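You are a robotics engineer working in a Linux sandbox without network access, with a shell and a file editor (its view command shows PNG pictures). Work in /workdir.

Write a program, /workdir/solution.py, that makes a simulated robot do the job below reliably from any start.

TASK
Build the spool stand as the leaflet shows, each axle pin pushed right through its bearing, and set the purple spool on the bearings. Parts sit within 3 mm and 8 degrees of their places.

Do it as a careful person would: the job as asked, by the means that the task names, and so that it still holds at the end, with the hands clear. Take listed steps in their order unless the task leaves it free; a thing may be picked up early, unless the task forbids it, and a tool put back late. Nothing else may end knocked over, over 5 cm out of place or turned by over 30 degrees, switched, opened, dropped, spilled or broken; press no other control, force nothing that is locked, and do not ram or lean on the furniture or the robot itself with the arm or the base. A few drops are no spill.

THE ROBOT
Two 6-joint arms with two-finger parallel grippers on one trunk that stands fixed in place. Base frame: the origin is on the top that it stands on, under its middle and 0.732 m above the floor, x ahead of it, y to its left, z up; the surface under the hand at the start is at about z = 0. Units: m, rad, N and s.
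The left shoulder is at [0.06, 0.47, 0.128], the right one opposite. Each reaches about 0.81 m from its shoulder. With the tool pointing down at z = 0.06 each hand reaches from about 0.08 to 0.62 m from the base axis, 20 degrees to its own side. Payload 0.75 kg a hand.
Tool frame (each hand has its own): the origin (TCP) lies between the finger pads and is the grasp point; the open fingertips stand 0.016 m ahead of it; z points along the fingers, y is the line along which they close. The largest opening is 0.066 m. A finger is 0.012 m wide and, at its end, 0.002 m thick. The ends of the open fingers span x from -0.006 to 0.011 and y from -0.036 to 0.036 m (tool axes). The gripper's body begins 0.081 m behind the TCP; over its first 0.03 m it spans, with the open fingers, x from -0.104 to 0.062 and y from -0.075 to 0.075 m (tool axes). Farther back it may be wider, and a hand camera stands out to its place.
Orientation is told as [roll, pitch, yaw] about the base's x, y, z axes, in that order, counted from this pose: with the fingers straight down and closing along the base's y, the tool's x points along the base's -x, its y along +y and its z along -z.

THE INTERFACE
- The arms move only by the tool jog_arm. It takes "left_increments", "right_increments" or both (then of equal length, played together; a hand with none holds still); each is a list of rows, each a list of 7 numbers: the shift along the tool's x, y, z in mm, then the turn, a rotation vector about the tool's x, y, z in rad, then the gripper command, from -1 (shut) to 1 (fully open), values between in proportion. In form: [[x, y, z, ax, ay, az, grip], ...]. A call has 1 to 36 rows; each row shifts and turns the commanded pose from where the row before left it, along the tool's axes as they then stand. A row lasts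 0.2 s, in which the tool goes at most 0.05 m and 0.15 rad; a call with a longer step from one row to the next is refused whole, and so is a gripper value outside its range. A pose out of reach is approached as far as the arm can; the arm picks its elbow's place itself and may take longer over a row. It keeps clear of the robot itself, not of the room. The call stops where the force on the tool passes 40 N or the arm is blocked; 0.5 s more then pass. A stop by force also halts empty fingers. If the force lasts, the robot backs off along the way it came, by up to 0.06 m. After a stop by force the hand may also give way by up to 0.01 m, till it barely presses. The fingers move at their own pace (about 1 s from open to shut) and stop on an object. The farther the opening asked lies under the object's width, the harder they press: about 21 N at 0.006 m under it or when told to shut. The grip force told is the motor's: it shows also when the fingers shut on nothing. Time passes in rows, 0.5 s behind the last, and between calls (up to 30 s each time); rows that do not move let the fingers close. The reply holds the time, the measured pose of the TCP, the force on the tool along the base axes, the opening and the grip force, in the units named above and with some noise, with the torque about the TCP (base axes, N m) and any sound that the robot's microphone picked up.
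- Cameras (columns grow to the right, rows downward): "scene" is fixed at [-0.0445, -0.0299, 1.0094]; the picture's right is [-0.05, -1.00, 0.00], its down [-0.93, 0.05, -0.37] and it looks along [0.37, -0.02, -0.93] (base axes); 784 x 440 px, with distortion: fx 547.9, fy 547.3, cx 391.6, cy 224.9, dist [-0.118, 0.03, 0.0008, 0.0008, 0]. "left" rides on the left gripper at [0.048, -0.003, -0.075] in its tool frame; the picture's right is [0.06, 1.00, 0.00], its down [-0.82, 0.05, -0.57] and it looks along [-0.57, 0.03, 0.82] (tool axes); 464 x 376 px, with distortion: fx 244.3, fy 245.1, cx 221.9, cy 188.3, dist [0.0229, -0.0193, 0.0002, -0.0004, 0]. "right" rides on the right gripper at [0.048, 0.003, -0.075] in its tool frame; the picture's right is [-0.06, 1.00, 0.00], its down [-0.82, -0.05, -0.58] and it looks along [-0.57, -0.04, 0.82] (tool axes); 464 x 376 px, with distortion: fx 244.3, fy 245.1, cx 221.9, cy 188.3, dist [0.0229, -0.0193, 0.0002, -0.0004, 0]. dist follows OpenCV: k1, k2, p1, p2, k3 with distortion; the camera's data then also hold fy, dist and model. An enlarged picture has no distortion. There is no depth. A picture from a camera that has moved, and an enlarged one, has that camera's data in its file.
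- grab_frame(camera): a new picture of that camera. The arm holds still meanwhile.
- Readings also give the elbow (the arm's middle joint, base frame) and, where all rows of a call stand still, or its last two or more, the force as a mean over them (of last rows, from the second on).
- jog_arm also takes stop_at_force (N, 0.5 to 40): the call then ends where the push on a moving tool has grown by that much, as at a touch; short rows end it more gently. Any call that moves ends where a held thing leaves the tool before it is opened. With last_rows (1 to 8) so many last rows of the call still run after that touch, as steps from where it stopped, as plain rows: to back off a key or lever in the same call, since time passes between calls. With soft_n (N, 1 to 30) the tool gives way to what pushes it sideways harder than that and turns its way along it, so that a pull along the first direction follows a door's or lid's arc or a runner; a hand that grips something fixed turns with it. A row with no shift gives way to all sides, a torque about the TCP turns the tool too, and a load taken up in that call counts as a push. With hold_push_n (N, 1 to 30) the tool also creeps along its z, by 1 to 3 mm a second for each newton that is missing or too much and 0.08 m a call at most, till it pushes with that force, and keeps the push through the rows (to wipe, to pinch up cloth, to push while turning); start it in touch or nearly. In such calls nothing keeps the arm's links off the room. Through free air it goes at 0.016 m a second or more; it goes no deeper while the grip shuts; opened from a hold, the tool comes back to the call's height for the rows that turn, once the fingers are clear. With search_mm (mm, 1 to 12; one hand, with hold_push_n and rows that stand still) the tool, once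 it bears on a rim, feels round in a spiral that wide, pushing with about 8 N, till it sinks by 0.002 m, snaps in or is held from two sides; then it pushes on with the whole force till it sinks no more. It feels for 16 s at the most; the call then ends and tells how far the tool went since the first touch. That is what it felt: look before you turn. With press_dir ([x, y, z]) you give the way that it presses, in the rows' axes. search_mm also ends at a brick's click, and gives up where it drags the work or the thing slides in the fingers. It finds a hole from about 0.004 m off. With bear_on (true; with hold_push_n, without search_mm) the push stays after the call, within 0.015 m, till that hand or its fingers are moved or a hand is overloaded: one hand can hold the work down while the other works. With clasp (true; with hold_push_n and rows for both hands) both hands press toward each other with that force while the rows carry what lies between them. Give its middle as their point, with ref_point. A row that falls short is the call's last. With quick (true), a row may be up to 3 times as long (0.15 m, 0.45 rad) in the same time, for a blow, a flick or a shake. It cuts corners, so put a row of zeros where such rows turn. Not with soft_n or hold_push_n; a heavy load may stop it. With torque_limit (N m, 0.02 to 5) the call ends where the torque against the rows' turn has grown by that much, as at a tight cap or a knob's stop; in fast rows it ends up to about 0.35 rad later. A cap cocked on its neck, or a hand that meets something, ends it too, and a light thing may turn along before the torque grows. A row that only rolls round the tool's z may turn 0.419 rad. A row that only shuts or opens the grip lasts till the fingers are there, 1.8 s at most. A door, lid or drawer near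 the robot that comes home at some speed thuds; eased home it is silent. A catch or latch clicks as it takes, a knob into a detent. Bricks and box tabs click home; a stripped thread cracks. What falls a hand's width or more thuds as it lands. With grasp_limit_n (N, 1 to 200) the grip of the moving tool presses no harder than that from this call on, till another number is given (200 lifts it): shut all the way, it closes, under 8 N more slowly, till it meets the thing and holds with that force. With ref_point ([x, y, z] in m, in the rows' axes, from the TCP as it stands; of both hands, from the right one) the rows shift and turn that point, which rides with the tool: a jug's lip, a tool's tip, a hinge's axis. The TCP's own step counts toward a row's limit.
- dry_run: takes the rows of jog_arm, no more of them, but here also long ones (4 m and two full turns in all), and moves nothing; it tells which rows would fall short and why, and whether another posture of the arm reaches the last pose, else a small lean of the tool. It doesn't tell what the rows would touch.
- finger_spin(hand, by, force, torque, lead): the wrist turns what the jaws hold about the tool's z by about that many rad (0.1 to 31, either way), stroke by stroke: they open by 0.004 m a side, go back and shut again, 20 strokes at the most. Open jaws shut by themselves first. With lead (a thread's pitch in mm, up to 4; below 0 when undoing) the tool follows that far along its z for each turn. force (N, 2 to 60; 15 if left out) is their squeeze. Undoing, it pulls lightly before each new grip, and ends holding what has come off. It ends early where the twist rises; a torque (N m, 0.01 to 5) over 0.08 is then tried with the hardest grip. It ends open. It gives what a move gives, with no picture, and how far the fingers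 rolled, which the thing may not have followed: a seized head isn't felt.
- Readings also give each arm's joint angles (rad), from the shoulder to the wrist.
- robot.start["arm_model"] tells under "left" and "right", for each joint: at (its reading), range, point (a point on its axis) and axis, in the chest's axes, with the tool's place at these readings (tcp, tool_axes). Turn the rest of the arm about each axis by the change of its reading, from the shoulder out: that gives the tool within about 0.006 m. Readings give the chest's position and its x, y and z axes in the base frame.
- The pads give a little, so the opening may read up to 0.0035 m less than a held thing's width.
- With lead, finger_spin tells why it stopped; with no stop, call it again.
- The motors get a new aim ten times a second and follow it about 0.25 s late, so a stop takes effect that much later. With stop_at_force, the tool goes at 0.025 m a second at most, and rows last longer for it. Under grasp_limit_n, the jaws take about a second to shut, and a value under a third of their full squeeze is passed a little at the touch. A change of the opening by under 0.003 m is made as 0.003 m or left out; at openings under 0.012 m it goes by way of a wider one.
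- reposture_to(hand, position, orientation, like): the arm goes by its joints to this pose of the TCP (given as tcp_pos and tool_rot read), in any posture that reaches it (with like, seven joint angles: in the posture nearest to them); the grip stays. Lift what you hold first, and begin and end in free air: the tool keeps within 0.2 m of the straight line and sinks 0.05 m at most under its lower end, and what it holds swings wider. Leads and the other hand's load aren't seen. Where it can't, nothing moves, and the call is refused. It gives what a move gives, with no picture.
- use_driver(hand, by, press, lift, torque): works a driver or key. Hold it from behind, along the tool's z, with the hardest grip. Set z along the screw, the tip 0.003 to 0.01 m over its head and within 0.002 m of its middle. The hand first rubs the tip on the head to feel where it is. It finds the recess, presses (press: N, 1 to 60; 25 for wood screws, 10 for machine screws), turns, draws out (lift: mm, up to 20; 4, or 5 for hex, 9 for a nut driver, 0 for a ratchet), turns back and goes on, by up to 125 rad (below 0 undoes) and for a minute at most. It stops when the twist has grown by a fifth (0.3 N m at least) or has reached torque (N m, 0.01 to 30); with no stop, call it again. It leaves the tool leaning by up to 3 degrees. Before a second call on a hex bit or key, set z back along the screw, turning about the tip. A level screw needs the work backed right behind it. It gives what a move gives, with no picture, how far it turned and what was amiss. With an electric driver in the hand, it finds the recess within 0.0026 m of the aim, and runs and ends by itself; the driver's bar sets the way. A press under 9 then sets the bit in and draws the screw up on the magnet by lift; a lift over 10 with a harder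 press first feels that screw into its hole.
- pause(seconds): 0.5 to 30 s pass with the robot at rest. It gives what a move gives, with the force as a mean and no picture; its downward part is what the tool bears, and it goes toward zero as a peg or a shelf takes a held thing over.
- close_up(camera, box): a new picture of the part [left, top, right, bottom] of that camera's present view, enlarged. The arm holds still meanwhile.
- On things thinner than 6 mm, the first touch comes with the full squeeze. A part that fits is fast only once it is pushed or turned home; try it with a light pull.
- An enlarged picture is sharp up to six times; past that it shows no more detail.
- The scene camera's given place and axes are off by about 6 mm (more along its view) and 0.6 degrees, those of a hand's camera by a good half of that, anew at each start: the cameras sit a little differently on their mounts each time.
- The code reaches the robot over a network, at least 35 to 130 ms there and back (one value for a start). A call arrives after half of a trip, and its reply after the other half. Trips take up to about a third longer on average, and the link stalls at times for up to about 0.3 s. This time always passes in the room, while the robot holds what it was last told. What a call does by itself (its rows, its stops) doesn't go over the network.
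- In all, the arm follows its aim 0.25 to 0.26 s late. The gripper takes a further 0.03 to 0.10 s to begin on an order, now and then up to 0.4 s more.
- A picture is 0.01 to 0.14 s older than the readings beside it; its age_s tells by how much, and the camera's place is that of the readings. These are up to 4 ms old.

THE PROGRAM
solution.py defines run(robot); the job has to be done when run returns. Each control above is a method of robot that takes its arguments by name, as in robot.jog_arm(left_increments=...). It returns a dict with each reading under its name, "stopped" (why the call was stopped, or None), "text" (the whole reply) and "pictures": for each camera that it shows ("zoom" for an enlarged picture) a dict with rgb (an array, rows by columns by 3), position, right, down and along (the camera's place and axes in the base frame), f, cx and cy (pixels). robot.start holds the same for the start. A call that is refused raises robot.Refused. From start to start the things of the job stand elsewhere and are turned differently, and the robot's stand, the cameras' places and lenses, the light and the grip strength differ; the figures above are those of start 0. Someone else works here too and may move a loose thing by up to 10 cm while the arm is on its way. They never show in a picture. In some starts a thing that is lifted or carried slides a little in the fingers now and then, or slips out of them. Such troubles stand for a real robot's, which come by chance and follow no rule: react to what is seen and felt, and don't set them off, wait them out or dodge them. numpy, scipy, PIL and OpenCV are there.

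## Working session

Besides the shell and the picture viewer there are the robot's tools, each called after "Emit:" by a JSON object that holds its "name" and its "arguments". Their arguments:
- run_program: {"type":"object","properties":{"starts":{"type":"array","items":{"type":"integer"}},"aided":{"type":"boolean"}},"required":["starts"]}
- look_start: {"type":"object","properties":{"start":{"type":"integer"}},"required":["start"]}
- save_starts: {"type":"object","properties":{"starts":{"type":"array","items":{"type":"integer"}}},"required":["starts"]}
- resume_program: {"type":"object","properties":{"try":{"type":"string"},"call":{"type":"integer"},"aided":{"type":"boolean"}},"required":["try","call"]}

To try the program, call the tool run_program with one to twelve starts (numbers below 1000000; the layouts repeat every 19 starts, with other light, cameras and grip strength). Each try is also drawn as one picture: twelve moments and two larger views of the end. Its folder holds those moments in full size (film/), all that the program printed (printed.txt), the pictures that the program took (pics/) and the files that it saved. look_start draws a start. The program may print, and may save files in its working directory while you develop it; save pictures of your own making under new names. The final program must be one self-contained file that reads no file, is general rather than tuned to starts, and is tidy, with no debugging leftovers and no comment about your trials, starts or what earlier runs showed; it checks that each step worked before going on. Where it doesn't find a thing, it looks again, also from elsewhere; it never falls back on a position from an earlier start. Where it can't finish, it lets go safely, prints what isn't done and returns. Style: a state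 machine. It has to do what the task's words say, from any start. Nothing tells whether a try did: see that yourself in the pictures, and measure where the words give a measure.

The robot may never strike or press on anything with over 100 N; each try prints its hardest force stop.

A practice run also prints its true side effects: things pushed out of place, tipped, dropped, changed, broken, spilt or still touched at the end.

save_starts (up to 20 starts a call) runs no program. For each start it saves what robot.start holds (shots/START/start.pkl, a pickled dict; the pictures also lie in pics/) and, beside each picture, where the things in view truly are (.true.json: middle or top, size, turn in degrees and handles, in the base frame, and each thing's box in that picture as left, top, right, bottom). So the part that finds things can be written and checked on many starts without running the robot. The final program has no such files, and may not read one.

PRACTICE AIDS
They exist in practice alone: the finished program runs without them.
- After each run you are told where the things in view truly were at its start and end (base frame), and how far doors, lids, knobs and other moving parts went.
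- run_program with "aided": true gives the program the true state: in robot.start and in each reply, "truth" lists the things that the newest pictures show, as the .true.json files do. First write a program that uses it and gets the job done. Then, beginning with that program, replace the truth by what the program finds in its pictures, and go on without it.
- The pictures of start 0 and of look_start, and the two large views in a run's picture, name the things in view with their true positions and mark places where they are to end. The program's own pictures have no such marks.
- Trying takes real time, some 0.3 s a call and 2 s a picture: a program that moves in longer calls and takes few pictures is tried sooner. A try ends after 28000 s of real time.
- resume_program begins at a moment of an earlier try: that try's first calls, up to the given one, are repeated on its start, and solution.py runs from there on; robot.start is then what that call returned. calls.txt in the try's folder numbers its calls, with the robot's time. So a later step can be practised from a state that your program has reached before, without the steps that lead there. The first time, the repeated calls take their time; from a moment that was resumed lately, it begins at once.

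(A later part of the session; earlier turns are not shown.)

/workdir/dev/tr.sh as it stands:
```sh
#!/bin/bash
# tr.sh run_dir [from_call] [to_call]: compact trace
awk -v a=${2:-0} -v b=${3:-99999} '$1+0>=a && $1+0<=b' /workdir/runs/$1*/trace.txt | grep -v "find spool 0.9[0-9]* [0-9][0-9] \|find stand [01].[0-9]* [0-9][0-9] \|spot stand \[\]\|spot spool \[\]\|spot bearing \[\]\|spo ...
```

```bash
cd /workdir; cat dev/src/b_wshapes.py; ls runs/030_start38 runs/030_start38/film; ls runs/030_start38/pics | head -60; cat dev/pc.py; cat dev/ld.py
```

```text
# ---------------------------------------------------------------- the things

BOARD_Z = 9.0
FINGERTIP = shift(2.5, 0, 16)

RAIL_Y, RAIL_HALF, SLOT_HALF, RAIL_END, RAIL_TOP = 23.5, 7.97, 3.8, 55.0, 25.7
PLATE_X, PLATE_Y, PLATE_TOP = 62.0, 48.0, 4.19
AXLE_X, AXLE_Z, AXLE_PLAY = 36.0, 17.9, 0.9
WALL_Y = RAIL_Y + RAIL_HALF


def finger(width, side, length=70.0):
    """One finger's wedge, in the frame between the fingertips."""
    return np.array([[x, side * (width / 2 + y), -back] for back in (0, length)
                     for x in (5.04 + 0.188 * back, -5.04 - 0.36 * back) for y in (0.097 * back, 1.68 + 0.444 * back)])


def fingers(width):
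    return Shape("dark", [finger(width, 1), finger(width, -1)],
                 usable=lambda p: p[:, 2] > np.where(p[:, 0] > 0, -30, -44))


def hand_solids(width):
    """What of a hand its own camera sees: the fingers and their carriers."""
    return [finger(width, side) for side in (1, -1)] + [
        box([-30, side * (width / 2 + 7), -80], [20, side * (width / 2 + 90), -55]) for side in (1, -1)]


def hand_points(width):
    """Points all over a hand: fingers, rail, camera, side block, motor and wrist."""
    wedges = [finger(width, side, length)[4:] for side in (1, -1) for length in (0, 6, 12, 19, 27, 37, 50, 70)]
    blocks = [([-20, -76, -110], [20, 76, -86]), ([20, -8, -104], [58, 8, -85]), ([-120, -21, -150], [-70, 21, -106]),
              ([-70, -18, -145], [10, 18, -110]), ([-40, -40, -235], [36, 40, -145])]
    return np.vstack(wedges + [list(itertools.product(*(np.linspace(a, b, int((b - a) / 22) + 2) for a, b in zip(*block))))
                               for block in blocks])


class Stand(Shape):
    """The teal base: origin under its middle, x along the rails."""

    def __init__(self):
        round_edge = [(1.5 - 1.5 * np.cos(a), z + 1.5 * np.sin(a * way))
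                      for z, way in ((1.5, -1), (PLATE_TOP - 1.5, 1)) for a in np.linspace(0, np.pi / 2, 4)]
        solids = [np.array([[sx * (PLATE_X - inset), sy * (PLATE_Y - inset), z]
                            for inset, z in round_edge for sx in (-1, 1) for sy in (-1, 1)])]
        self.lines, self.blocks = [], []
        for rail in (-RAIL_Y, RAIL_Y):
            solids.append(box([-RAIL_END, rail - SLOT_HALF, 2], [RAIL_END, rail + SLOT_HALF, 18.9]))
            for side in (-1, 1):
                out, brim, slot = (rail + side * y for y in (RAIL_HALF, SLOT_HALF + 1.5, SLOT_HALF))
                profile = [(out, PLATE_TOP), (out, RAIL_TOP), (brim, RAIL_TOP), (slot, RAIL_TOP - 1.5)]
                solids.append(np.array([[x, y, z] for x in (-RAIL_END, RAIL_END) for y, z in profile + [(slot, 2)]]))
                self.blocks.append((min(out, slot), max(out, slot)))
                self.lines += [((-RAIL_END, y, z), (RAIL_END, y, z), 40) for y, z in profile]
                self.lines += [((x, out, PLATE_TOP), (x, out, RAIL_TOP), 8) for x in (-RAIL_END, RAIL_END)]
                self.lines += [((x, out, RAIL_TOP), (x, brim, RAIL_TOP), 2) for x in (-RAIL_END, RAIL_END)]
            self.lines += [((x, rail - RAIL_HALF, PLATE_TOP), (x, rail + RAIL_HALF, PLATE_TOP), 6) for x in (-RAIL_END, RAIL_END)]
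        super().__init__("teal", solids, [turn(z=rad(a)) for a in range(-90, 90, 15)])

    def distance(self, points):
        points = np.c_[np.abs(points[:, :2]), points[:, 2]]
        plate = box_distance(points, [-PLATE_X, -PLATE_Y, -9], [PLATE_X, PLATE_Y, 1])
        rail = box_distance(points, [-RAIL_END, RAIL_Y - RAIL_HALF, 0], [RAIL_END, WALL_Y, RAIL_TOP])
        bearing = norm(points - [AXLE_X, RAIL_Y, RAIL_TOP - 2], axis=1) - 5
        return np.minimum(plate, np.minimum(rail, bearing))

    def behind_wall(self, points, eye):
        hidden, way = np.zeros(len(points), bool), eye - points
        for low, high in self.blocks:
            ends = (np.array([[-RAIL_END + 0.2, low + 0.2, 0], [RAIL_END - 0.2, high - 0.2, RAIL_TOP - 0.8]])[:, None] - points) / way
            hidden |= np.maximum(ends.min(0).max(1), 0) < ends.max(0).min(1)
        return hidden

    def edges(self, view, pose):
        eye = inv(pose)[:3, 3] + 1e-6
        points = [np.linspace(a, b, 2 * count + 1)[1::2] for a, b, count in self.lines]
        tangents = [np.tile(np.subtract(b, a), (count, 1)) for a, b, count in self.lines]
        for side, x in itertools.product((-1, 1), (-AXLE_X, AXLE_X)):
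            if side * eye[1] > WALL_Y + 10:
                points.append(ring(5.13, side * WALL_Y, 20) + [x, 0, AXLE_Z])
                tangents.append(ring(1, 0, 20, np.pi / 2))
        points, tangents = np.vstack(points), unit(np.vstack(tangents))
        pixels = view.project(apply(pose, points))
        way = unit(view.project(apply(pose, points + 0.1 * tangents)) - pixels)
        keep = ~self.behind_wall(points, eye) & view.at(view.mask(self.placed(pose), -2), pixels)
        inner = points[keep], np.c_[way[:, 1], -way[:, 0]][keep], np.zeros(keep.sum(), bool)
        return tuple(np.concatenate(pair) for pair in zip(self.outline(view, pose), inner))


STAND = Stand()

# A pin's origin is where its shaft leaves the head, and the shaft runs along +y.
HEAD_LENGTH, HEAD_WIDTH, SHAFT_LENGTH = 14.25, 15.15, 16.75
HEAD = np.vstack([ring((HEAD_WIDTH / 2 - 0.93 * (1 - np.cos(a))) / np.cos(np.pi / 8), y + way * 0.93 * np.sin(a), 8, np.pi / 8)
                  for y, way in ((0.93 - HEAD_LENGTH, -1), (-0.93, 1)) for a in np.linspace(0, np.pi / 2, 4)])
SHAFT = np.vstack([ring(3.97, -1), ring(3.97, SHAFT_LENGTH - 1.95), ring(2.6, SHAFT_LENGTH)])
PIN = Shape("yellow", [HEAD, SHAFT], [shift(z=HEAD_WIDTH / 2) @ turn(z=rad(a)) for a in range(0, 360, 15)]
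            + [shift(z=HEAD_LENGTH) @ turn(z=rad(a)) @ turn(x=np.pi / 2) for a in (0, 22)])


class PinHead(Shape):
    """The head of a pin that is in its hole; the edges of its top flat tell how it is turned."""

    def __init__(self):
        super().__init__("yellow", [HEAD], usable=lambda p: (p[:, 1] < -1) | (np.abs(p[:, 0]) > 4.5))

    def edges(self, view, pose):
        corners = ring(HEAD_WIDTH / 2 / np.cos(np.pi / 8), 0, 8, np.pi / 8)
        corners = corners[corners @ unit(inv(pose)[:3, 3] * [1, 0, 1]) > 5]
        points = np.array([corner - [0, y, 0] for corner in corners for y in np.linspace(2, HEAD_LENGTH - 2, 15)])
        way = unit(view.project(apply(pose, points + [0, 0.1, 0])) - view.project(apply(pose, points)))
        inner = points, np.c_[way[:, 1], -way[:, 0]], np.zeros(len(points), bool)
        return tuple(np.concatenate(pair) for pair in zip(self.outline(view, pose), inner))


PIN_HEAD = PinHead()

# The origin of a bearing and of the spool is its middle, and its axis is y.
BEARING_RADIUS, BEARING_WIDTH = 11.0, 7.0
SPOOL_RADIUS, SPOOL_WIDTH, FLANGE, WINDING_RADIUS, HUB_RADIUS = 70.0, 50.0, 3.0, 58.0, 21.0
SPOOL_Z = AXLE_Z - AXLE_PLAY + np.sqrt((SPOOL_RADIUS + BEARING_RADIUS) ** 2 - AXLE_X ** 2)


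class Bearing(Shape):
    """Known by the red seal on the face that is turned to the camera."""

    def __init__(self, racked=False):
        upright = [shift(z=BEARING_RADIUS) @ turn(z=rad(a)) for a in range(-90, 90, 15)]
        flat = [] if racked else [shift(z=BEARING_WIDTH / 2) @ turn(x=np.pi / 2)]
        super().__init__("red", [cylinder(BEARING_RADIUS, -BEARING_WIDTH / 2, BEARING_WIDTH / 2)], upright + flat)
        self.racked = racked
        self.guises += [] if racked else [Bearing(racked=True)]

    def parts(self, eye):
        face = np.copysign(BEARING_WIDTH / 2, eye[1])
        rack = box([-12, face, -12], [12, face, -5])
        return [ring(9.2, face)], [ring(5.95, face)] + [rack] * self.racked


class Spool(Shape):
    """Known by the purple winding, part of which the nearer flange hides."""

    one_coloured = False

    def __init__(self):
        super().__init__("purple", [cylinder(SPOOL_RADIUS, -SPOOL_WIDTH / 2, SPOOL_WIDTH / 2)],
                         [shift(z=SPOOL_RADIUS) @ turn(z=rad(a)) for a in range(-90, 90, 10)])

    def parts(self, eye):
        inner, side = SPOOL_WIDTH / 2 - FLANGE, np.sign(eye[1])
        flange = cylinder(SPOOL_RADIUS, side * inner, side * SPOOL_WIDTH / 2)
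        return [cylinder(WINDING_RADIUS, -inner, inner)], [flange] if abs(eye[1]) > inner else []

    def edges(self, view, pose):
        """The purple's outline, the outlines of the flanges as far as they stand over the rails, and the hub."""
        eye, found = inv(pose)[:3, 3], [self.outline(view, pose)]
        faces = np.copysign(SPOOL_WIDTH / 2, eye[1]) * np.array([1, -1])
        near, far = (cylinder(SPOOL_RADIUS, face - np.copysign(FLANGE, face), face) for face in faces)
        winding = cylinder(WINDING_RADIUS, *faces)
        hub = [(ring(HUB_RADIUS, faces[0]), [])] * bool(abs(eye[1]) > SPOOL_WIDTH)
        for corners, covers in [(near, [winding]), (far, [near, winding])] + hub:
            own, pixels, out = rim_of(view, corners, pose)
            covered = view.at(view.mask([apply(pose, cover) for cover in covers], 4), pixels)
            keep = ~covered & (own[:, 2] > 8 - SPOOL_RADIUS)
            found.append((own[keep], out[keep], np.zeros(keep.sum(), bool)))
        return tuple(np.concatenate(parts) for parts in zip(*found))


BEARING, SPOOL = Bearing(), Spool()


BOARD_X, BOARD_Y = 145.0, 350.0
CHOCK_X, CHOCK_HALF, CHOCK_Y, CHOCK_TOP = 33.5, 4.5, 35.0, 6.0
RACK_X, RACK_Y = 20.0, 92.0


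def find_oblong(light, points, half_x, half_y, angles=(0,)):
    """The oblong that is lighter than its surroundings all round, in a top view at a 4 mm grid: its clearness, middle and angle."""
    light = np.nan_to_num(light - np.nanmedian(light)).astype(np.float32)
    contrast = np.clip(cv2.GaussianBlur(light, (0, 0), 0.7) - cv2.GaussianBlur(light, (0, 0), 3), -0.1, 0.1) / 0.1
    sheet, found = grid(*[np.hypot(half_x, half_y) + 20] * 2, 4), []
    for angle in angles:
        rims = [inside(apply(turn(z=-angle), sheet), half_x + more, half_y + more) * 1.0 for more in (-10, 0, 10)]
        found.append((*best_place(correlate(contrast, 2 * rims[1] - rims[0] - rims[2]) / 2, points), angle))
    return max(found, key=lambda item: item[0])


def find_board(look):
    """The light kit board on the darker table: how clearly it shows, and the pose of its top."""
    points = grid(500, 700, 4) + [350, 0, BOARD_Z]
    clearness, middle, angle = find_oblong(look.top_view(points), points, BOARD_X, BOARD_Y, rad(np.arange(-45, 46)))
    return clearness, shift(*middle) @ turn(z=angle)


def darkness(light):
    """1 where a top view of the board shows something dark, 0 on the bare board, nan where it shows nothing."""
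    return ramp(np.nanpercentile(light, 70) - light, 0.35, 0.65)


def find_chocks(dark, points):
    """The middle between the two dark chocks, from the darkness at a 2 mm grid of points along the board's axes."""
    sheet = grid(CHOCK_X + 14, CHOCK_Y + 10, 2)
    sheet[..., 0] = np.abs(sheet[..., 0]) - CHOCK_X
    bars, around = inside(sheet, CHOCK_HALF, CHOCK_Y), inside(sheet, CHOCK_HALF + 8, CHOCK_Y + 8)
    return best_place(correlate(1.5 * dark - 0.5, bars) - 1.4 * correlate(dark, around & ~bars), points)


def shows_seated_bearing(look, stand, seat):
    """Whether there is steel where a seated bearing's top would be, and the teal stand all round it."""
    view, pose = look.views[-1], inv(look.camera) @ stand
    body = BEARING.solids[0]
    grow = int(1.5 * view.focal[0] / (pose @ seat)[2, 3]) + 1
    free = ~view.mask(look.blockers, grow)
    top = view.mask([apply(pose @ seat, body[body[:, 2] > 7])], -grow // 2) & free
    around = view.mask(STAND.placed(pose), -grow) & free & view.mask([apply(pose @ seat, body)], 6 * grow)
    around &= ~view.mask([apply(pose @ seat, body)], 2 * grow)
    teal = view.colour("teal")
    shares = teal[top].sum() / max(top.sum(), 1), teal[around].sum() / max(around.sum(), 1)
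    look.shares = shares
    return top.any() and shares[0] < 0.4 and shares[1] > 0.85
runs/030_start38:
calls.txt
ck.pkl
film
film.png
fits.pkl
pics
printed.txt
rec.pkl
solution.py
trace.txt

runs/030_start38/film:
00_0s.png
01_41s.png
02_57s.png
03_101s.png
04_138s.png
05_162s.png
06_191s.png
07_216s.png
08_246s.png
09_271s.png
10_287s.png
11_316s.png
000_left.json
000_left.png
000_right.json
000_right.png
000_scene.json
000_scene.png
006_scene.json
006_scene.png
009_right.json
009_right.png
010_zoom.json
010_zoom.png
012_right.json
012_right.png
013_zoom.json
013_zoom.png
016_right.json
016_right.png
017_zoom.json
017_zoom.png
021_left.json
021_left.png
022_zoom.json
022_zoom.png
025_left.json
025_left.png
026_zoom.json
026_zoom.png
028_left.json
028_left.png
029_zoom.json
029_zoom.png
030_scene.json
030_scene.png
033_scene.json
033_scene.png
034_scene.json
034_scene.png
035_zoom.json
035_zoom.png
036_scene.json
036_scene.png
039_left.json
039_left.png
040_zoom.json
040_zoom.png
049_left.json
049_left.png
056_left.json
056_left.png
057_zoom.json
057_zoom.png
058_scene.json
058_scene.png
060_left.json
060_left.png
061_zoom.json
061_zoom.png
071_left.json
071_left.png
# pc.py run start cols width call...  -> sheet of the pictures of those calls
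import sys;sys.path.insert(0,'dev')
from ld import *
st,log,P=load(sys.argv[1],sys.argv[2]);cs=[int(a) for a in sys.argv[5:]];Q=[p for c in cs for p in P if p['call']==c]
sheet([rgb(p)['rgb'] for p in Q],'/tmp/a.png',int(sys.argv[3]),int(sys.argv[4]) or None,[f"c{p['call']} {p['camera']}" for p in Q])
import pickle,glob,os,sys,numpy as np
from PIL import Image
np.set_printoptions(precision=2,suppress=True,linewidth=170)
def rundir(r,s=None):
    return sorted(glob.glob(f'/workdir/runs/{int(r):03d}_start{"*" if s is None else s}'))[0]
def load(r,s=None):
    d=rundir(r,s);st,log=pickle.load(open(d+'/rec.pkl','rb'))
    fs=[f for f in sorted(glob.glob(d+'/pics/*.png'),key=lambda f:int(os.path.basename(f).split('_')[0])) if not os.path.basename(f).startswith('000')]
    pics=[];last=st
    n=sum(len(e[3]['pictures']) for e in log);fs=fs[len(fs)-n:]
    for e in log:
        if 't' in e[3]: last=e[3]
        for c,p in e[3]['pictures'].items():
            p['file']=fs[len(pics)];p['call']=e[0];p['camera']=e[2].get('camera');p['last']=last;p['truth']=e[3].get('truth');p['zoom']=c=='zoom';pics.append(p)
    return st,log,pics
def rgb(p):
    p['rgb']=np.asarray(Image.open(p['file']).convert('RGB'));return p
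def sheet(ims,out,cols=4,w=None,labels=None):
    from PIL import ImageDraw
    ims=[Image.fromarray(i) for i in ims]
    if w: ims=[im.resize((w,int(im.height*w/im.width)),Image.LANCZOS) for im in ims]
    cw=max(i.width for i in ims);ch=max(i.height for i in ims)
    W=Image.new('RGB',(cw*cols,ch*((len(ims)+cols-1)//cols)))
    for i,im in enumerate(ims):
        if labels: ImageDraw.Draw(im).text((3,3),str(labels[i]),fill=(255,0,0))
        W.paste(im,((i%cols)*cw,(i//cols)*ch))
    W.save(out)
def source(*names):
    g={}
    for f in sorted(glob.glob('/workdir/dev/src/*.py')):
        if not names or os.path.basename(f)[0] in names: exec(compile(open(f).read(),f,'exec'),g)
    return g
if __name__=='__main__':
    # ld.py run start cols width idx...
    st,log,P=load(sys.argv[1],sys.argv[2]);ii=[int(a) for a in sys.argv[5:]] or range(len(P))
    sheet([rgb(P[i])['rgb'] for i in ii],'/tmp/a.png',int(sys.argv[3]),int(sys.argv[4]) or None,[f"{i} c{P[i]['call']} {P[i]['camera']}" for i in ii])
```

```bash
cd /workdir; export OMP_NUM_THREADS=1; python dev/pc.py 030 38 3 520 5 70 72 74 82 64; head -c 1500 runs/030_start38/printed.txt; sed -n 1,359p dev/src/b_vision.py
```

```text
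Trouble in park_spool: the chocks for the spool are not to be seen
Trouble in park_spool: the chocks for the spool are not to be seen
Trouble in park_spool: the chocks for the spool are not to be seen
Trouble in park_spool: the chocks for the spool are not to be seen
Trouble in park_spool: the chocks for the spool are not to be seen
Trouble in park_spool: the chocks for the spool are not to be seen
Trouble in park_spool: the chocks for the spool are not to be seen
Not done: 2 bearing(s), 4 pin(s), 1 spool not in place.
calls 184

# ---------------------------------------------------------------- pictures

def ramp(x, low, high):
    return np.clip((x - low) / (high - low), 0, 1)


COLOURS = {
    "teal": lambda r, g, b: ramp(g - r, 0.16, 0.32) * ramp(b - g, 0.35, 0.2),
    "yellow": lambda r, g, b: ramp(g - b, 0.14, 0.4) * ramp(g - r, 0.2, 0.08) * ramp(g - r, -0.55, -0.4),
    "purple": lambda r, g, b: ramp(b - g, 0.25, 0.45) * ramp(r - g, -0.05, 0.1),
    "red": lambda r, g, b: ramp(r - g, 0.3, 0.6) * ramp(r - b, 0.15, 0.4),
    "dark": lambda r, g, b: 5.6 - (r + g + b) / 3,
}


class View:
    """A picture with its camera."""

    def __init__(self, picture):
        self.rgb = np.asarray(picture["rgb"])
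        self.height, self.width = self.rgb.shape[:2]
        self.focal = np.array([picture["f"], picture.get("fy", picture["f"])])
        self.centre = np.array([picture["cx"], picture["cy"]])
        self.dist = np.array(picture.get("dist", np.zeros(5)), float)
        self.pose = pose_of([picture["right"], picture["down"], picture["along"]], np.array(picture["position"]) * 1e3)
        self.tone = cv2.GaussianBlur(np.sqrt(self.rgb.astype(np.float32) + 4), (0, 0), 0.7)
        self.logs = np.log(cv2.GaussianBlur(self.rgb.astype(np.float32), (0, 0), 1.0) + 12)
        self.maps = {}

    def colour(self, name):
        """How much each pixel is of a colour, from 0 to 1."""
        if name not in self.maps:
            self.maps[name] = COLOURS[name](*np.moveaxis(self.logs, 2, 0)).astype(np.float32)
        return self.maps[name]

    def project(self, points):
        k1, k2, p1, p2 = self.dist[:4]
        x, y = (points[:, :2] / np.maximum(points[:, 2:], 3)).T
        r = np.minimum(x * x + y * y, 2)
        gain = 1 + k1 * r + k2 * r * r
        return np.c_[x * gain + 2 * p1 * x * y + p2 * (r + 2 * x * x),
                     y * gain + 2 * p2 * x * y + p1 * (r + 2 * y * y)] * self.focal + self.centre

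    def rays(self, pixels):
        matrix = np.array([[self.focal[0], 0, self.centre[0]], [0, self.focal[1], self.centre[1]], [0, 0, 1]])
        flat = cv2.undistortPoints(np.array(pixels, float).reshape(-1, 1, 2), matrix, self.dist)[:, 0]
        return np.c_[flat, np.ones(len(flat))]

    def on_level(self, pixels, camera, z):
        """Where the rays of these pixels meet the level z, for a camera at that pose."""
        rays = self.rays(pixels) @ camera[:3, :3].T
        return camera[:3, 3] + rays * ((z - camera[2, 3]) / np.minimum(rays[:, 2:], -1e-3))

    def shows(self, pixels, border=3):
        return np.all((pixels > border) & (pixels < np.array([self.width, self.height]) - 1 - border), axis=1)

    def mask(self, solids, grow=0):
        """The pixels covered by convex solids, each given by its corners in the camera's frame."""
        mask = np.zeros((self.height, self.width), np.uint8)
        for corners in solids:
            if corners[:, 2].max() > 3:
                pixels = np.clip(self.project(corners), -2e4, 2e4)
                cv2.fillConvexPoly(mask, cv2.convexHull(np.rint(pixels * 8).astype(np.int32)), 1, cv2.LINE_8, 3)
        if grow:
            size = 2 * abs(grow) + 1
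            mask = (cv2.dilate if grow > 0 else cv2.erode)(mask, cv2.getStructuringElement(cv2.MORPH_ELLIPSE, (size, size)))
        return mask > 0

    def at(self, image, pixels):
        columns, rows = np.rint(pixels).astype(int).T
        return image[np.clip(rows, 0, self.height - 1), np.clip(columns, 0, self.width - 1)]

    def patches(self, colour, hidden, join):
        """A mask for each patch of a colour; bits that lie within join pixels of each other count as one."""
        mask = (self.colour(colour) > 0.5) & ~hidden
        count, labels = cv2.connectedComponents(cv2.dilate(mask.astype(np.uint8), np.ones((join, join))))
        sizes = np.bincount(labels[mask], minlength=count)
        return [mask & (labels == i) for i in np.argsort(-sizes)[:40] if sizes[i] >= 12]

    def across(self, image, pixels, normals, reach):
        """The image's values along each normal, averaged a little along the edge."""
        line = pixels[:, None] + np.arange(-reach, reach + 1)[:, None] * normals[:, None]
        along = np.c_[-normals[:, 1], normals[:, 0]][:, None]
        return np.mean([cv2.remap(image, (line + k * along).astype(np.float32), None, cv2.INTER_LINEAR,
                                  borderMode=cv2.BORDER_REPLICATE) for k in (-2, -1, 0, 1, 2)], axis=0)

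    def seek_edges(self, pixels, normals, outer, shape, reach):
        """Along each normal: how far off the likeliest edge of a shape is, and how clear it is."""
        tone = self.across(self.tone, pixels, normals, reach + 2)
        slope = norm(tone[:, 2:] - tone[:, :-2], axis=2)
        before, middle, after = slope[:, :-2], slope[:, 1:-1], slope[:, 2:]
        share = self.across(self.colour(shape.colour), pixels, normals, reach + 3)
        inside, outside = share[:, :-6], share[:, 6:]
        within = ramp(np.maximum(inside, outside), 0.3, 0.6) if shape.one_coloured else 1.0
        fitting = np.where(outer[:, None], ramp(inside - outside, 0.08, 0.4), within)
        offsets = np.arange(-reach, reach + 1)
        clear = fitting * ramp(middle, 0.12, 1.0) * (middle >= before) * (middle > after)
        score = clear * np.sqrt(middle) * np.exp(-(offsets / (0.8 * reach)) ** 2)
        best = (np.arange(len(pixels)), score.argmax(1))
        fine = 0.5 * (before[best] - after[best]) / np.minimum(before[best] - 2 * middle[best] + after[best], -1e-6)
        return offsets[best[1]] + np.clip(fine, -0.5, 0.5), clear[best]


class Camera:
    """One of the robot's cameras."""

    def __init__(self, robot, name):
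        self.robot, self.name = robot, name
        self.first = View(robot.start["pictures"][name])

    def picture(self):
        return View(self.robot.grab_frame(camera=self.name)["pictures"][self.name])

    def enlarged(self, points, margin):
        """An enlarged picture of some points of the camera's frame, with a margin in mm round them."""
        pixels, size = self.first.project(points), np.array([self.first.width, self.first.height])
        room = margin * self.first.focal[0] / max(points[:, 2].mean(), 20)
        low, high = np.maximum(pixels.min(0) - room, 0), np.minimum(pixels.max(0) + room, size)
        half = size / 2 * np.clip(((high - low) / size).max(), 1 / 6, 1)
        middle = np.clip((low + high) / 2, half, size - half)
        frame = np.rint(np.r_[middle - half, middle + half]).astype(int).tolist()
        return View(self.robot.close_up(camera=self.name, box=frame)["pictures"]["zoom"])


def middle_of(mask):
    moments = cv2.moments(mask.view(np.uint8), True)
    return np.array([moments["m10"], moments["m01"]]) / max(moments["m00"], 1)


def rim_of(view, corners, pose, spacing=4.0):
    """Points along a convex solid's outline: in its own frame, in the picture, and their outward normals there."""
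    pixels = view.project(apply(pose, corners))
    first = cv2.convexHull(pixels.astype(np.float32), returnPoints=False)[:, 0]
    second = np.roll(first, -1)
    lengths = np.minimum(norm(pixels[second] - pixels[first], axis=1), 900)
    ends = np.cumsum(lengths)
    marks = np.arange(spacing / 2, ends[-1], spacing)
    side = np.searchsorted(ends, marks)
    part = ((ends[side] - marks) / lengths[side])[:, None]
    points = corners[first[side]] * part + corners[second[side]] * (1 - part)
    way = unit(pixels[second[side]] - pixels[first[side]])
    return points, view.project(apply(pose, points)), np.c_[way[:, 1], -way[:, 0]]


class Shape:
    """A thing known by its colour, made of convex solids; the camera follows the outline of that colour, then all its edges.

    rests are the poses in which it can lie on a level, and usable picks the outline's points that count.
    guises are the ways it may look: as it is, or with a part of it hidden in a fixture.
    """

    one_coloured = True

    def __init__(self, colour, solids, rests=(), usable=None):
        self.colour, self.solids, self.rests, self.usable = colour, solids, rests, usable
        self.guises = [self]

    def placed(self, pose):
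        return [apply(pose, corners) for corners in self.solids]

    def distance(self, points):
        """How far points of its own frame lie from the thing, taken as a cylinder."""
        corners = np.vstack(self.solids)
        radius = norm(corners[:, ::2], axis=1).max()
        return box_distance(np.c_[norm(points[:, ::2], axis=1), points[:, 1]],
                            [-radius, corners[:, 1].min()], [radius, corners[:, 1].max()])

    def parts(self, eye):
        """The solids that show the colour to that eye, and those of another colour that stand in front of them."""
        return self.solids, []

    def region(self, view, pose):
        shown, covered = (view.mask([apply(pose, c) for c in solids]) for solids in self.parts(inv(pose)[:3, 3]))
        return shown & ~covered

    def outline(self, view, pose):
        """Points of the outline in the thing's frame, with outward normals in the picture."""
        solids, covers = self.parts(inv(pose)[:3, 3])
        placed, points, normals = [apply(pose, corners) for corners in solids + covers], [], []
        for i, corners in enumerate(solids + covers):
            own, pixels, out = rim_of(view, corners, pose)
            beside = view.at(view.mask(placed[:i] + placed[i + 1:]), pixels + 2 * out)
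            keep, sign = (~beside, 1) if i < len(solids) else (beside, -1)
            points.append(own[keep])
            normals.append(sign * out[keep])
        points, normals = np.vstack(points), np.vstack(normals)
        keep = self.usable(points) if self.usable else np.ones(len(points), bool)
        return points[keep], normals[keep], np.ones(keep.sum(), bool)

    edges = outline


class Fit:
    """Where a thing is in a camera's frame, and how well the picture bears that out."""

    def __init__(self, pose, support=0.0, count=0, covariance=None):
        self.pose, self.support, self.count, self.covariance = pose, support, count, covariance


def track(views, shape, pose, sigmas, reaches, blockers=(), expected=None):
    """Fits a shape's pose to the edges in pictures taken from one place.

    sigmas tell how far the pose may stray from the expected one, along and about the thing's own axes;
    reaches are the search widths of the rounds, in mm; blockers are solids that may hide the thing.
    """
    expected = pose if expected is None else expected
    blocked = [view.mask(blockers, 3 + int(view.focal[0] / 300)) for view in views]
    prior = 1 / np.r_[sigmas, 0.4]
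    nudges = [from_twist(twist) for twist in np.diag([1e-2] * 3 + [1e-4] * 3)]
    swell, fit = 0.0, Fit(pose)
    for reach_mm in reaches:
        found = []
        for view, hidden in zip(views, blocked):
            points, normals, outer = (shape.outline if reach_mm > 2 else shape.edges)(view, pose)
            pixels = view.project(apply(pose, points))
            keep = view.shows(pixels) & ~view.at(hidden, pixels) & (apply(pose, points)[:, 2] > 20)
            if keep.sum() < 5:
                continue
            points, normals, outer, pixels = points[keep], normals[keep], outer[keep], pixels[keep]
            scale = view.focal[0] / np.median(apply(pose, points)[:, 2])
            reach = int(np.clip(reach_mm * scale, 3, 60))
            offsets, clear = view.seek_edges(pixels, normals, outer, shape, reach)
            edges = pixels + offsets[:, None] * normals
            clear = clear * view.shows(edges) * ~view.at(hidden, edges)
            found.append((view, points, normals, outer, edges, clear, max(0.45, reach / 8), max(1.2, 0.35 * scale)))
        if not found:
            return Fit(pose)

        def misses(trial):
            return np.concatenate([((f[0].project(apply(trial, f[1])) - f[4]) * f[2]).sum(1) for f in found])

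        outer, clear = (np.concatenate([f[k] for f in found]) for k in (3, 5))
        noise, allowed = (np.concatenate([np.full(len(f[1]), f[k]) for f in found]) for k in (6, 7))
        for widening in (4, 2, 1):
            miss = misses(pose)
            jacobian = np.c_[np.transpose([misses(pose @ n) - miss for n in nudges]) / ([1e-2] * 3 + [1e-4] * 3), outer]
            miss = miss + swell * outer
            weight = clear / (1 + (miss / (noise * widening)) ** 2) / (3 * noise) ** 2
            information = (jacobian.T * weight) @ jacobian + np.diag(prior ** 2)
            strayed = np.r_[to_twist(inv(expected) @ pose), swell]
            step = -np.linalg.solve(information, jacobian.T @ (weight * miss) + prior ** 2 * strayed)
            pose, swell = pose @ from_twist(step[:6]), swell + step[6]
        agrees = (np.abs(misses(pose) + swell * outer) < allowed) & (clear > 0.05)
        fit = Fit(pose, agrees[outer].mean() if outer.any() else 0.0, int(agrees.sum()), inv(information)[:6, :6])
    return fit


def slide(view, shape, pose, reach, blockers=()):
    """Shifts a pose across the line of sight, by up to reach, to where the shape covers its colour best."""
    pixels = int(min(reach * view.focal[0] / pose[2, 3], 200))
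    small = max(1, pixels // 20)
    region = shape.region(view, pose)
    stencil = 2.0 * region - cv2.dilate(region.view(np.uint8), np.ones((5 + 4 * small,) * 2))
    evidence = (2 * view.colour(shape.colour) - 1) * ~view.mask(blockers, 2)
    stencil, evidence = (cv2.resize(a.astype(np.float32), None, fx=1 / small, fy=1 / small, interpolation=cv2.INTER_AREA)
                         for a in (stencil, evidence))
    score = cv2.matchTemplate(np.pad(evidence, pixels // small), stencil, cv2.TM_CCORR)
    moved = (np.array(cv2.minMaxLoc(score)[3]) - pixels // small) * small
    return shift(*moved / view.focal * pose[2, 3]) @ pose



def resting(pose, across, up, tilt, spin):
    """Sigmas along and about a thing's own axes, from those along and about the level's."""
    share = pose[:3, :3].T ** 2
    return np.sqrt(np.r_[share @ np.square([across, across, up]), share @ np.square([tilt, tilt, spin])])


class Look:
    """Pictures from one place, with the camera's pose in the world and the solids that block its view."""

    def __init__(self, view, camera, blockers=()):
        self.view, self.views, self.camera, self.blockers = view, [view], camera, list(blockers)

    def blocked_by(self, solids):
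        return self.blockers + [apply(inv(self.camera), corners) for corners in solids]

    def find(self, shape, place, sigmas, reaches, sweep=0, hidden_by=()):
        """Fits a shape that is expected at a place of the world, after a sweep over that many mm round it."""
        expected, blockers = inv(self.camera) @ place, self.blocked_by(hidden_by)
        first = slide(self.view, shape, expected, sweep, blockers) if sweep else expected
        fit = track(self.views, shape, first, sigmas, reaches, blockers, expected)
        fit.place = self.camera @ fit.pose
        return fit

    def spot(self, shape, level, least=0.5, heights=(0,)):
        """The places of all things of a shape, the best match first.

        level gives the ground's height at a point, or None; a thing may rest at any of the heights above that.
        """
        view, hidden, found = self.view, self.view.mask(self.blockers, 3), []
        for patch in view.patches(shape.colour, hidden, 5):
            matches = [self.match(guise, shift(z=height) @ rest, patch, hidden, level, 1 - height / 200)
                       for guise in shape.guises for rest in guise.rests for height in heights]
            found.append(max(matches, key=lambda match: match[0]))
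        return [place for overlap, place in sorted(found, key=lambda match: -match[0]) if overlap > least]

    def match(self, shape, rest, patch, hidden, level, likelihood):
        """Lays a shape, resting in a given way, over a patch; tells how well the two overlap, and where it is then."""
        view, middle = self.view, middle_of(patch)
        ground = level(view.on_level([middle], self.camera, rest[2, 3])[0])
        if ground is None:
            return 0.0, None
        height = ground + rest[2, 3]
        aim = view.on_level([middle], self.camera, height)[0]
        place = shift(aim[0], aim[1], ground) @ rest
        for _ in range(3):
            region = shape.region(view, inv(self.camera) @ place) & ~hidden
            if not 0.2 < np.count_nonzero(region) / np.count_nonzero(patch) < 5:
                return 0.0, None
            place = shift(*aim - view.on_level([middle_of(region)], self.camera, height)[0]) @ place
        in_sight = view.shows(view.project(apply(inv(self.camera), place[None, :3, 3])))[0]
        return likelihood * in_sight * np.count_nonzero(region & patch) / np.count_nonzero(region | patch), place

    def sees(self, points, hidden_by=(), border=3):
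        """Which of some points of the world the first picture shows, and their pixels."""
        points = apply(inv(self.camera), points)
        pixels = self.view.project(points)
        seen = self.view.shows(pixels, border) & (points[:, 2] > 0.7 * norm(points[:, :2], axis=1))
        return seen & ~self.view.at(self.view.mask(self.blocked_by(hidden_by), 4), pixels), pixels

    def closer(self, camera, point, margin):
        """An enlarged look at a point of the world and so many mm round it."""
        return Look(camera.enlarged(apply(inv(self.camera), [point]), margin), self.camera, self.blockers)

    def tiles(self, camera, points):
        """Enlarged looks that between them show those of the points that are in sight, the first points first."""
        points = points[self.sees(points)[0]]
        while len(points):
            tile = self.closer(camera, points[0], 80)
            yield tile
            points = points[1:][~tile.sees(points[1:], border=15)[0]]

    def top_view(self, points, hidden_by=()):
        """The brightness, as a logarithm, at a grid of points of the world; nan where they are not seen."""
        seen, pixels = self.sees(points.reshape(-1, 3), hidden_by)
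        return np.where(seen, self.view.at(self.view.logs.mean(2), pixels), np.nan).reshape(points.shape[:2])


def grid(half_x, half_y, step):
    """Points of a level sheet round the origin, as rows by columns by 3."""
    x, y = np.meshgrid(*(np.arange(-(half // step), half // step + 1) * step for half in (half_x, half_y)), indexing="ij")
    return np.stack([x, y, 0 * x], axis=2).astype(float)


def inside(points, half_x, half_y):
    return (np.abs(points[..., 0]) <= half_x) & (np.abs(points[..., 1]) <= half_y)


def correlate(evidence, stencil):
    """At each point of a grid, the evidence under a stencil as a share of the stencil's positive weight."""
    stencil = stencil.astype(np.float32) / stencil[stencil > 0].sum()
    return cv2.filter2D(np.nan_to_num(evidence).astype(np.float32), -1, stencil.astype(np.float32), borderType=cv2.BORDER_CONSTANT)


def best_place(score, points):
    """The best score on a grid of points, and that point."""
    return score.max(), points.reshape(-1, 3)[score.argmax()]
```

View /tmp/a.png

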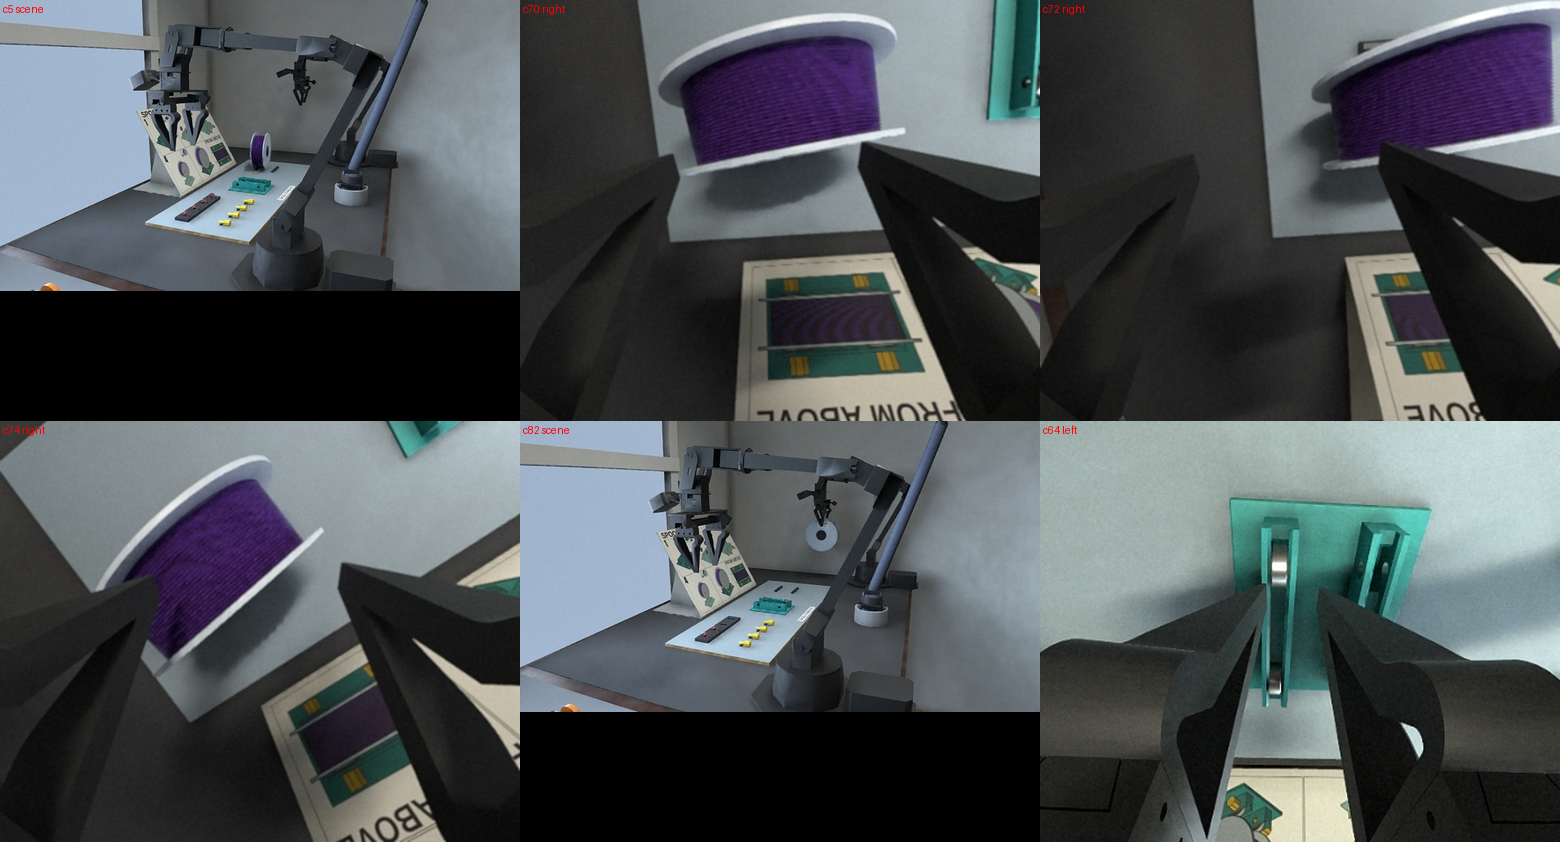

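```bash
cd /workdir; export OMP_NUM_THREADS=1; cat dev/t_seat.py; python dev/t_seat.py 030 | head -70; dev/tr.sh 030_start35 425 480; dev/tr.sh 030_start39 315 350
```

```text
import sys,glob,re,numpy as np
for d in sorted(sum([glob.glob(f'/workdir/runs/{r}_start*') for r in sys.argv[1:]],[])):
    st=None;o=[]
    for l in open(d+'/trace.txt'):
        w=l.split()
        if len(w)>1 and w[1].isupper() and w[1].isalpha() or (len(w)>1 and '_' in w[1] and w[1].isupper()): st=w[1];first=True
        nums=lambda s:[float(x) for x in re.findall(r'-?\d+\.?\d*',s)]
        if st=='SEAT_BEARING' and len(w)>1:
            if w[1]=='settle': s=nums(l.split('[')[1]);first=True
            if w[1]=='go' and first: v=nums(l.split('[')[1]);first=False;o.append(f'{s[1]:+.1f}>{v[1]:+.1f}'+('X' if v[2]<-3.5 else ''))
        if st=='CHECK_BEARING' and 'find stand' in l and o: o[-1]+=f"({nums(l.split('moved')[1])[1]:+.1f})"
    print(d.split('/')[-1],' '.join(o))
030_start103 -0.4>+1.0(+0.1) +0.2>-0.5(+0.4) -0.0>+0.6(-0.4) -0.5>+0.0(+0.3)
030_start110 +0.2>-0.2(+0.4) +0.3>+1.1X +0.1>+0.6(-0.3) -0.0>+0.3(-0.1) -0.3>-0.3(+0.1)
030_start19 -0.1>+0.9(-0.2) +0.2>+0.5(-0.4) +0.1>+0.3(-0.0) +0.3>-1.1(+0.7)
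030_start31 +0.1>-0.5(+0.2) -0.4>-0.4(+1.0) +0.2>-0.6(+0.4) -0.2>-0.7(+0.4)
030_start32 -0.4>-0.5(+0.6) -0.0>-0.7(+1.3) -0.1>-0.2(+0.5) +0.1>-0.3(+1.2)
030_start33 +0.3>-0.4(+0.4) -0.3>+2.1X -0.3>-1.0(+0.9) -0.2>+0.5(-0.4) +0.4>-0.6(+0.5)
030_start34 +0.6>+0.3(-0.7) -0.4>+0.4(-0.2) -0.3>+0.0(+0.1) -0.4>+2.0X +0.1>-1.6(+0.9)
030_start35 -0.0>-0.4(-0.1) +0.3>+0.2(+0.2) +0.1>+0.1(+0.0) +0.4>+0.1(+0.0)
030_start36 -0.2>+1.3(-0.1) +0.5>+2.2X -0.1>+0.4(+0.1) +0.3>-0.5(+0.8) +0.1>+0.3(-0.1)
030_start37 -0.9>+0.1(+0.2) -0.1>+3.2X +0.3>+0.9(-0.6) -0.2>-0.4(+0.4) -0.2>+0.2(+0.1)
030_start38 -0.4>-0.6(-3.4) -0.1>-0.9(-4.4)
030_start39 +0.2>-1.0(+0.8) -0.5>+1.1(-1.0) -0.3>+0.9(-0.3) -0.4>+0.0(+0.0)
425 find head 1.0 234 at [333.3 56.8 27.1 -1.1 0.4 -179.7] moved [-0.1 0.1 -0 -0.4 -1 -0.2]
425 find head 1.0 234 at [333.2 56.8 27.1 -1.2 0.5 -179.7] moved [-0.1 0.1 0 -0.5 13.9 -0.1]
425 find head 1.0 234 at [333.3 56.8 27.1 -1 0.4 -179.6] moved [-0.2 0.1 -0 -0.4 -16 -0.2]
426 find spool 0.82 41 at [376.8 -242.1 79 -0 0 -71.3] moved [-0.3 0.3 0 -0.1 0 -1.3]
426 LOCATE right t 
429 find spool 1.0 181 at [380.3 -240.7 79 -0.1 0.2 -70.5] moved [2.3 -0.2 0 -0.1 0.1 -0.5]
429 GRASP right t 
431 settle True [0.2 1.1 1.1 0.3 -0.2 -0.1] q [0.6 0.15 1.7 0.02 1.3 1.85]
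432 grip 0 -> 49.6
433 go [1 0.1 1.1 0.3 -0.1 -0.1] w 49.6 [1 1.3 -4.7]
433 WATCH_STAND right t 657.0
434 find spool 1.0 209 at [380.1 -239.8 101.5 -0.5 0.1 -70.6] moved [-0.2 -0.2 0.4 -0.2 0 -0.3]
436 find stand 0.97 393 at [369.9 26.7 7.4 0.4 -0.6 0.9] moved [0.5 0.9 -1.6 0.4 -0.6 0.4]
436 SET_SPOOL right t 
442 find spool 0.0 376 at [369.4 22.4 125.7 46.7 -1.1 -173.7] moved [-0.5 2.5 -1.9 0.8 0 -0.6]
442 !! Trouble('the spool is not to be seen over the stand')
442 RECOVER right t 
443 grip 0 -> 49.6
444 go [0.5 1.1 0.8 0.3 -0.1 -0.1] w 49.6 [-2.5 -4.5 -6.1]
448 WATCH_STAND right t 
449 find spool 0.91 197 at [369.9 21.4 152.7 46.4 -0.6 -172.9] moved [-0.1 0.1 -0.1 0.2 -0 0 ]
451 find stand 0.94 378 at [370.2 27.2 8.1 0.6 -0.5 0.8] moved [1 1.1 -0.9 0.6 -0.5 0.1]
451 SET_SPOOL right t 
456 find spool 0.0 391 at [372.4 23.4 123.7 -38.6 0.8 175.5] moved [-0.6 2.7 -1.4 0.8 -0 -0.9]
456 !! Trouble('the spool is not to be seen over the stand')
456 RECOVER right t 
457 grip 0 -> 49.6
458 go [0.2 0.2 2.6 0.2 -0.1 -0 ] w 49.6 [7.7 18.8 3.7]
462 PUT_BACK right t 
466 settle True [1.2 0.9 1.1 -0.2 -0.2 -0.1] q [0.6 0.13 1.67 0.02 1.34 1.85]
467 go [0.1 0.2 0.2 -0 -0.2 -0 ] w 49.6 [7.5 5.5 2 ]
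468 grip 66 -> 65.7
469 SURVEY right t 735.2
471 find spool 0.86 42 at [377.1 -241 79 -0.1 0 -71.4] moved [0 0.2 0 -0.1 0 -1.3]
472 find spool 0.84 41 at [377.2 -240.9 79 -0 0 -71.4] moved [-0.1 0.3 0 -0.1 0 -1.4]
472 LOCATE right t 
474 find spool 1.0 167 at [380.5 -239.1 78.9 -0.1 0.2 -70.6] moved [1.2 -0.4 -0.1 -0.2 0.1 -0.6]
474 GRASP right t 
476 settle True [-1.2 -0.1 0 0.1 0.3 -0 ] q [0.6 0.16 1.69 0.01 1.3 1.86]
477 grip 0 -> 49.6
478 go [-0.3 0.2 2.4 0.3 -0.1 0.1] w 49.6 [3.8 2.6 -4.1]
478 WATCH_STAND right t 752.3
479 find spool 1.0 210 at [381.3 -239.3 99.5 -1.4 0.8 -70.7] moved [0.3 -1 0.7 -1.3 -0 -0.2]
318 find stand 0.87 324 at [222.2 22.7 8.6 0.2 0.6 0.2] moved [1.6 3.3 -0.4 0.2 0.6 0 ]
320 settle True [0.4 0.4 -0.3 -0.2 0 0.2] q [1.1 0.41 1.65 0.44 1.02 2.5 ]
321 go [-0.1 -1 0.2 0 -0.2 0.2] w 0.0 [0.2 1 -2.6]
322 bear [-1.3 -2.4 15.1] [-2.28, -1.88, 14.55] [202.9 -15.6 14.2]
322 INSERT_PIN left t 505.0
325 find pin 1.0 158 at [184.9 84.3 29.8 0.3 -1.9 179.9] moved [0.1 -1.6 -0.7 -1.1 -0.1 -0.1]
325 find stand 0.98 298 at [219.1 18.3 8.3 -0 0.1 0.1] moved [-3.2 -4.1 -0.7 -0 0.1 -0.1]
325 pin in hand [-0.1 -6.8 -2.1] tip at hole [-1.8 -17.8 3.2] [-1.2 -0.1 -0.2]
328 settle True [0.4 -0.8 -0.7 -0.6 0.2 0.4] q [1.24 0.16 2.1 0.14 0.56 2.59]
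330 find pin 1.0 142 at [183.4 69.5 27.3 0.1 -1.1 179.6] moved [-0 -0 -0.1 -0.1 -0.1 -0.1]
330 find stand 0.97 513 at [219.7 18.5 9.4 -0.3 -0.1 0.1] moved [0.5 0.2 0.4 -0.3 -0.1 -0 ]
330 pin in hand [-0.1 -6.8 -2 ] tip at hole [0.3 -2.8 0 ] [-1 -0.1 -0.5]
331 go [0.6 0.8 0.3 0.1 -0.2 -0 ] w 14.0 [0.4 -0.6 -3.6]
331 settle True [0.6 0.8 0.3 0.1 -0.2 -0 ] q [1.25 0.17 2.09 0.15 0.54 2.59]
333 find pin 1.0 106 at [183.9 62.4 26.9 -0.4 -1.8 -180 ] moved [0 -0 -0.5 0.8 -0 -0.1]
333 find stand 0.97 472 at [219.7 18.7 9.6 -0.2 -0.1 0.1] moved [0.1 0.1 0.6 -0.2 -0.1 0 ]
333 pin in hand [-0.1 -6.8 -1.4] tip at hole [-0.3 4.5 -0.1] [0.9 -0.4 -0.1]
335 find stand 0.62 193 at [220.4 18.4 9.4 -0.3 -0 0.1] moved [0.7 -0.4 0.4 -0.3 -0 0 ]
335 !! Trouble('the stand is not to be seen where it was')
335 RECOVER left t 
336 grip 0 -> 14.0
337 grip 28 -> 28.1
338 go [1.2 0 -1 -0 -0.2 -0 ] w 28.1 [1.3 -1.9 -0.2]
339 bear [1 4.4 -1.6] [0.94, 3.98, -1.69] [202.7 -15.2 14.9]
342 SURVEY left t 530.6
346 CHECK_PIN left t 
348 find stand 0.95 319 at [221.3 18 10.1 -0.4 -0.4 0.3] moved [1.6 -0.8 1.1 -0.4 -0.4 0.2]
349 find head 0.99 233 at [184.8 49.1 27.5 3.8 0 -179.6] moved [0.2 0.3 -0 -0.4 2.1 0.1]
349 find head 0.73 133 at [185.5 49 28.8 -24.5 0.7 -178.2] moved [-0.1 0.5 1.3 -0.8 -1 0 ]
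349 find head 0.99 233 at [184.8 49.1 27.5 3.9 0 -179.6] moved [0.2 0.3 0 -0.4 -12.9 0.1]
350 find spool 1.0 32 at [278.4 -283.3 79 0 0 63.7] moved [-2.1 -0.7 -0 0 -0 3.7]
350 LOCATE right t 
```

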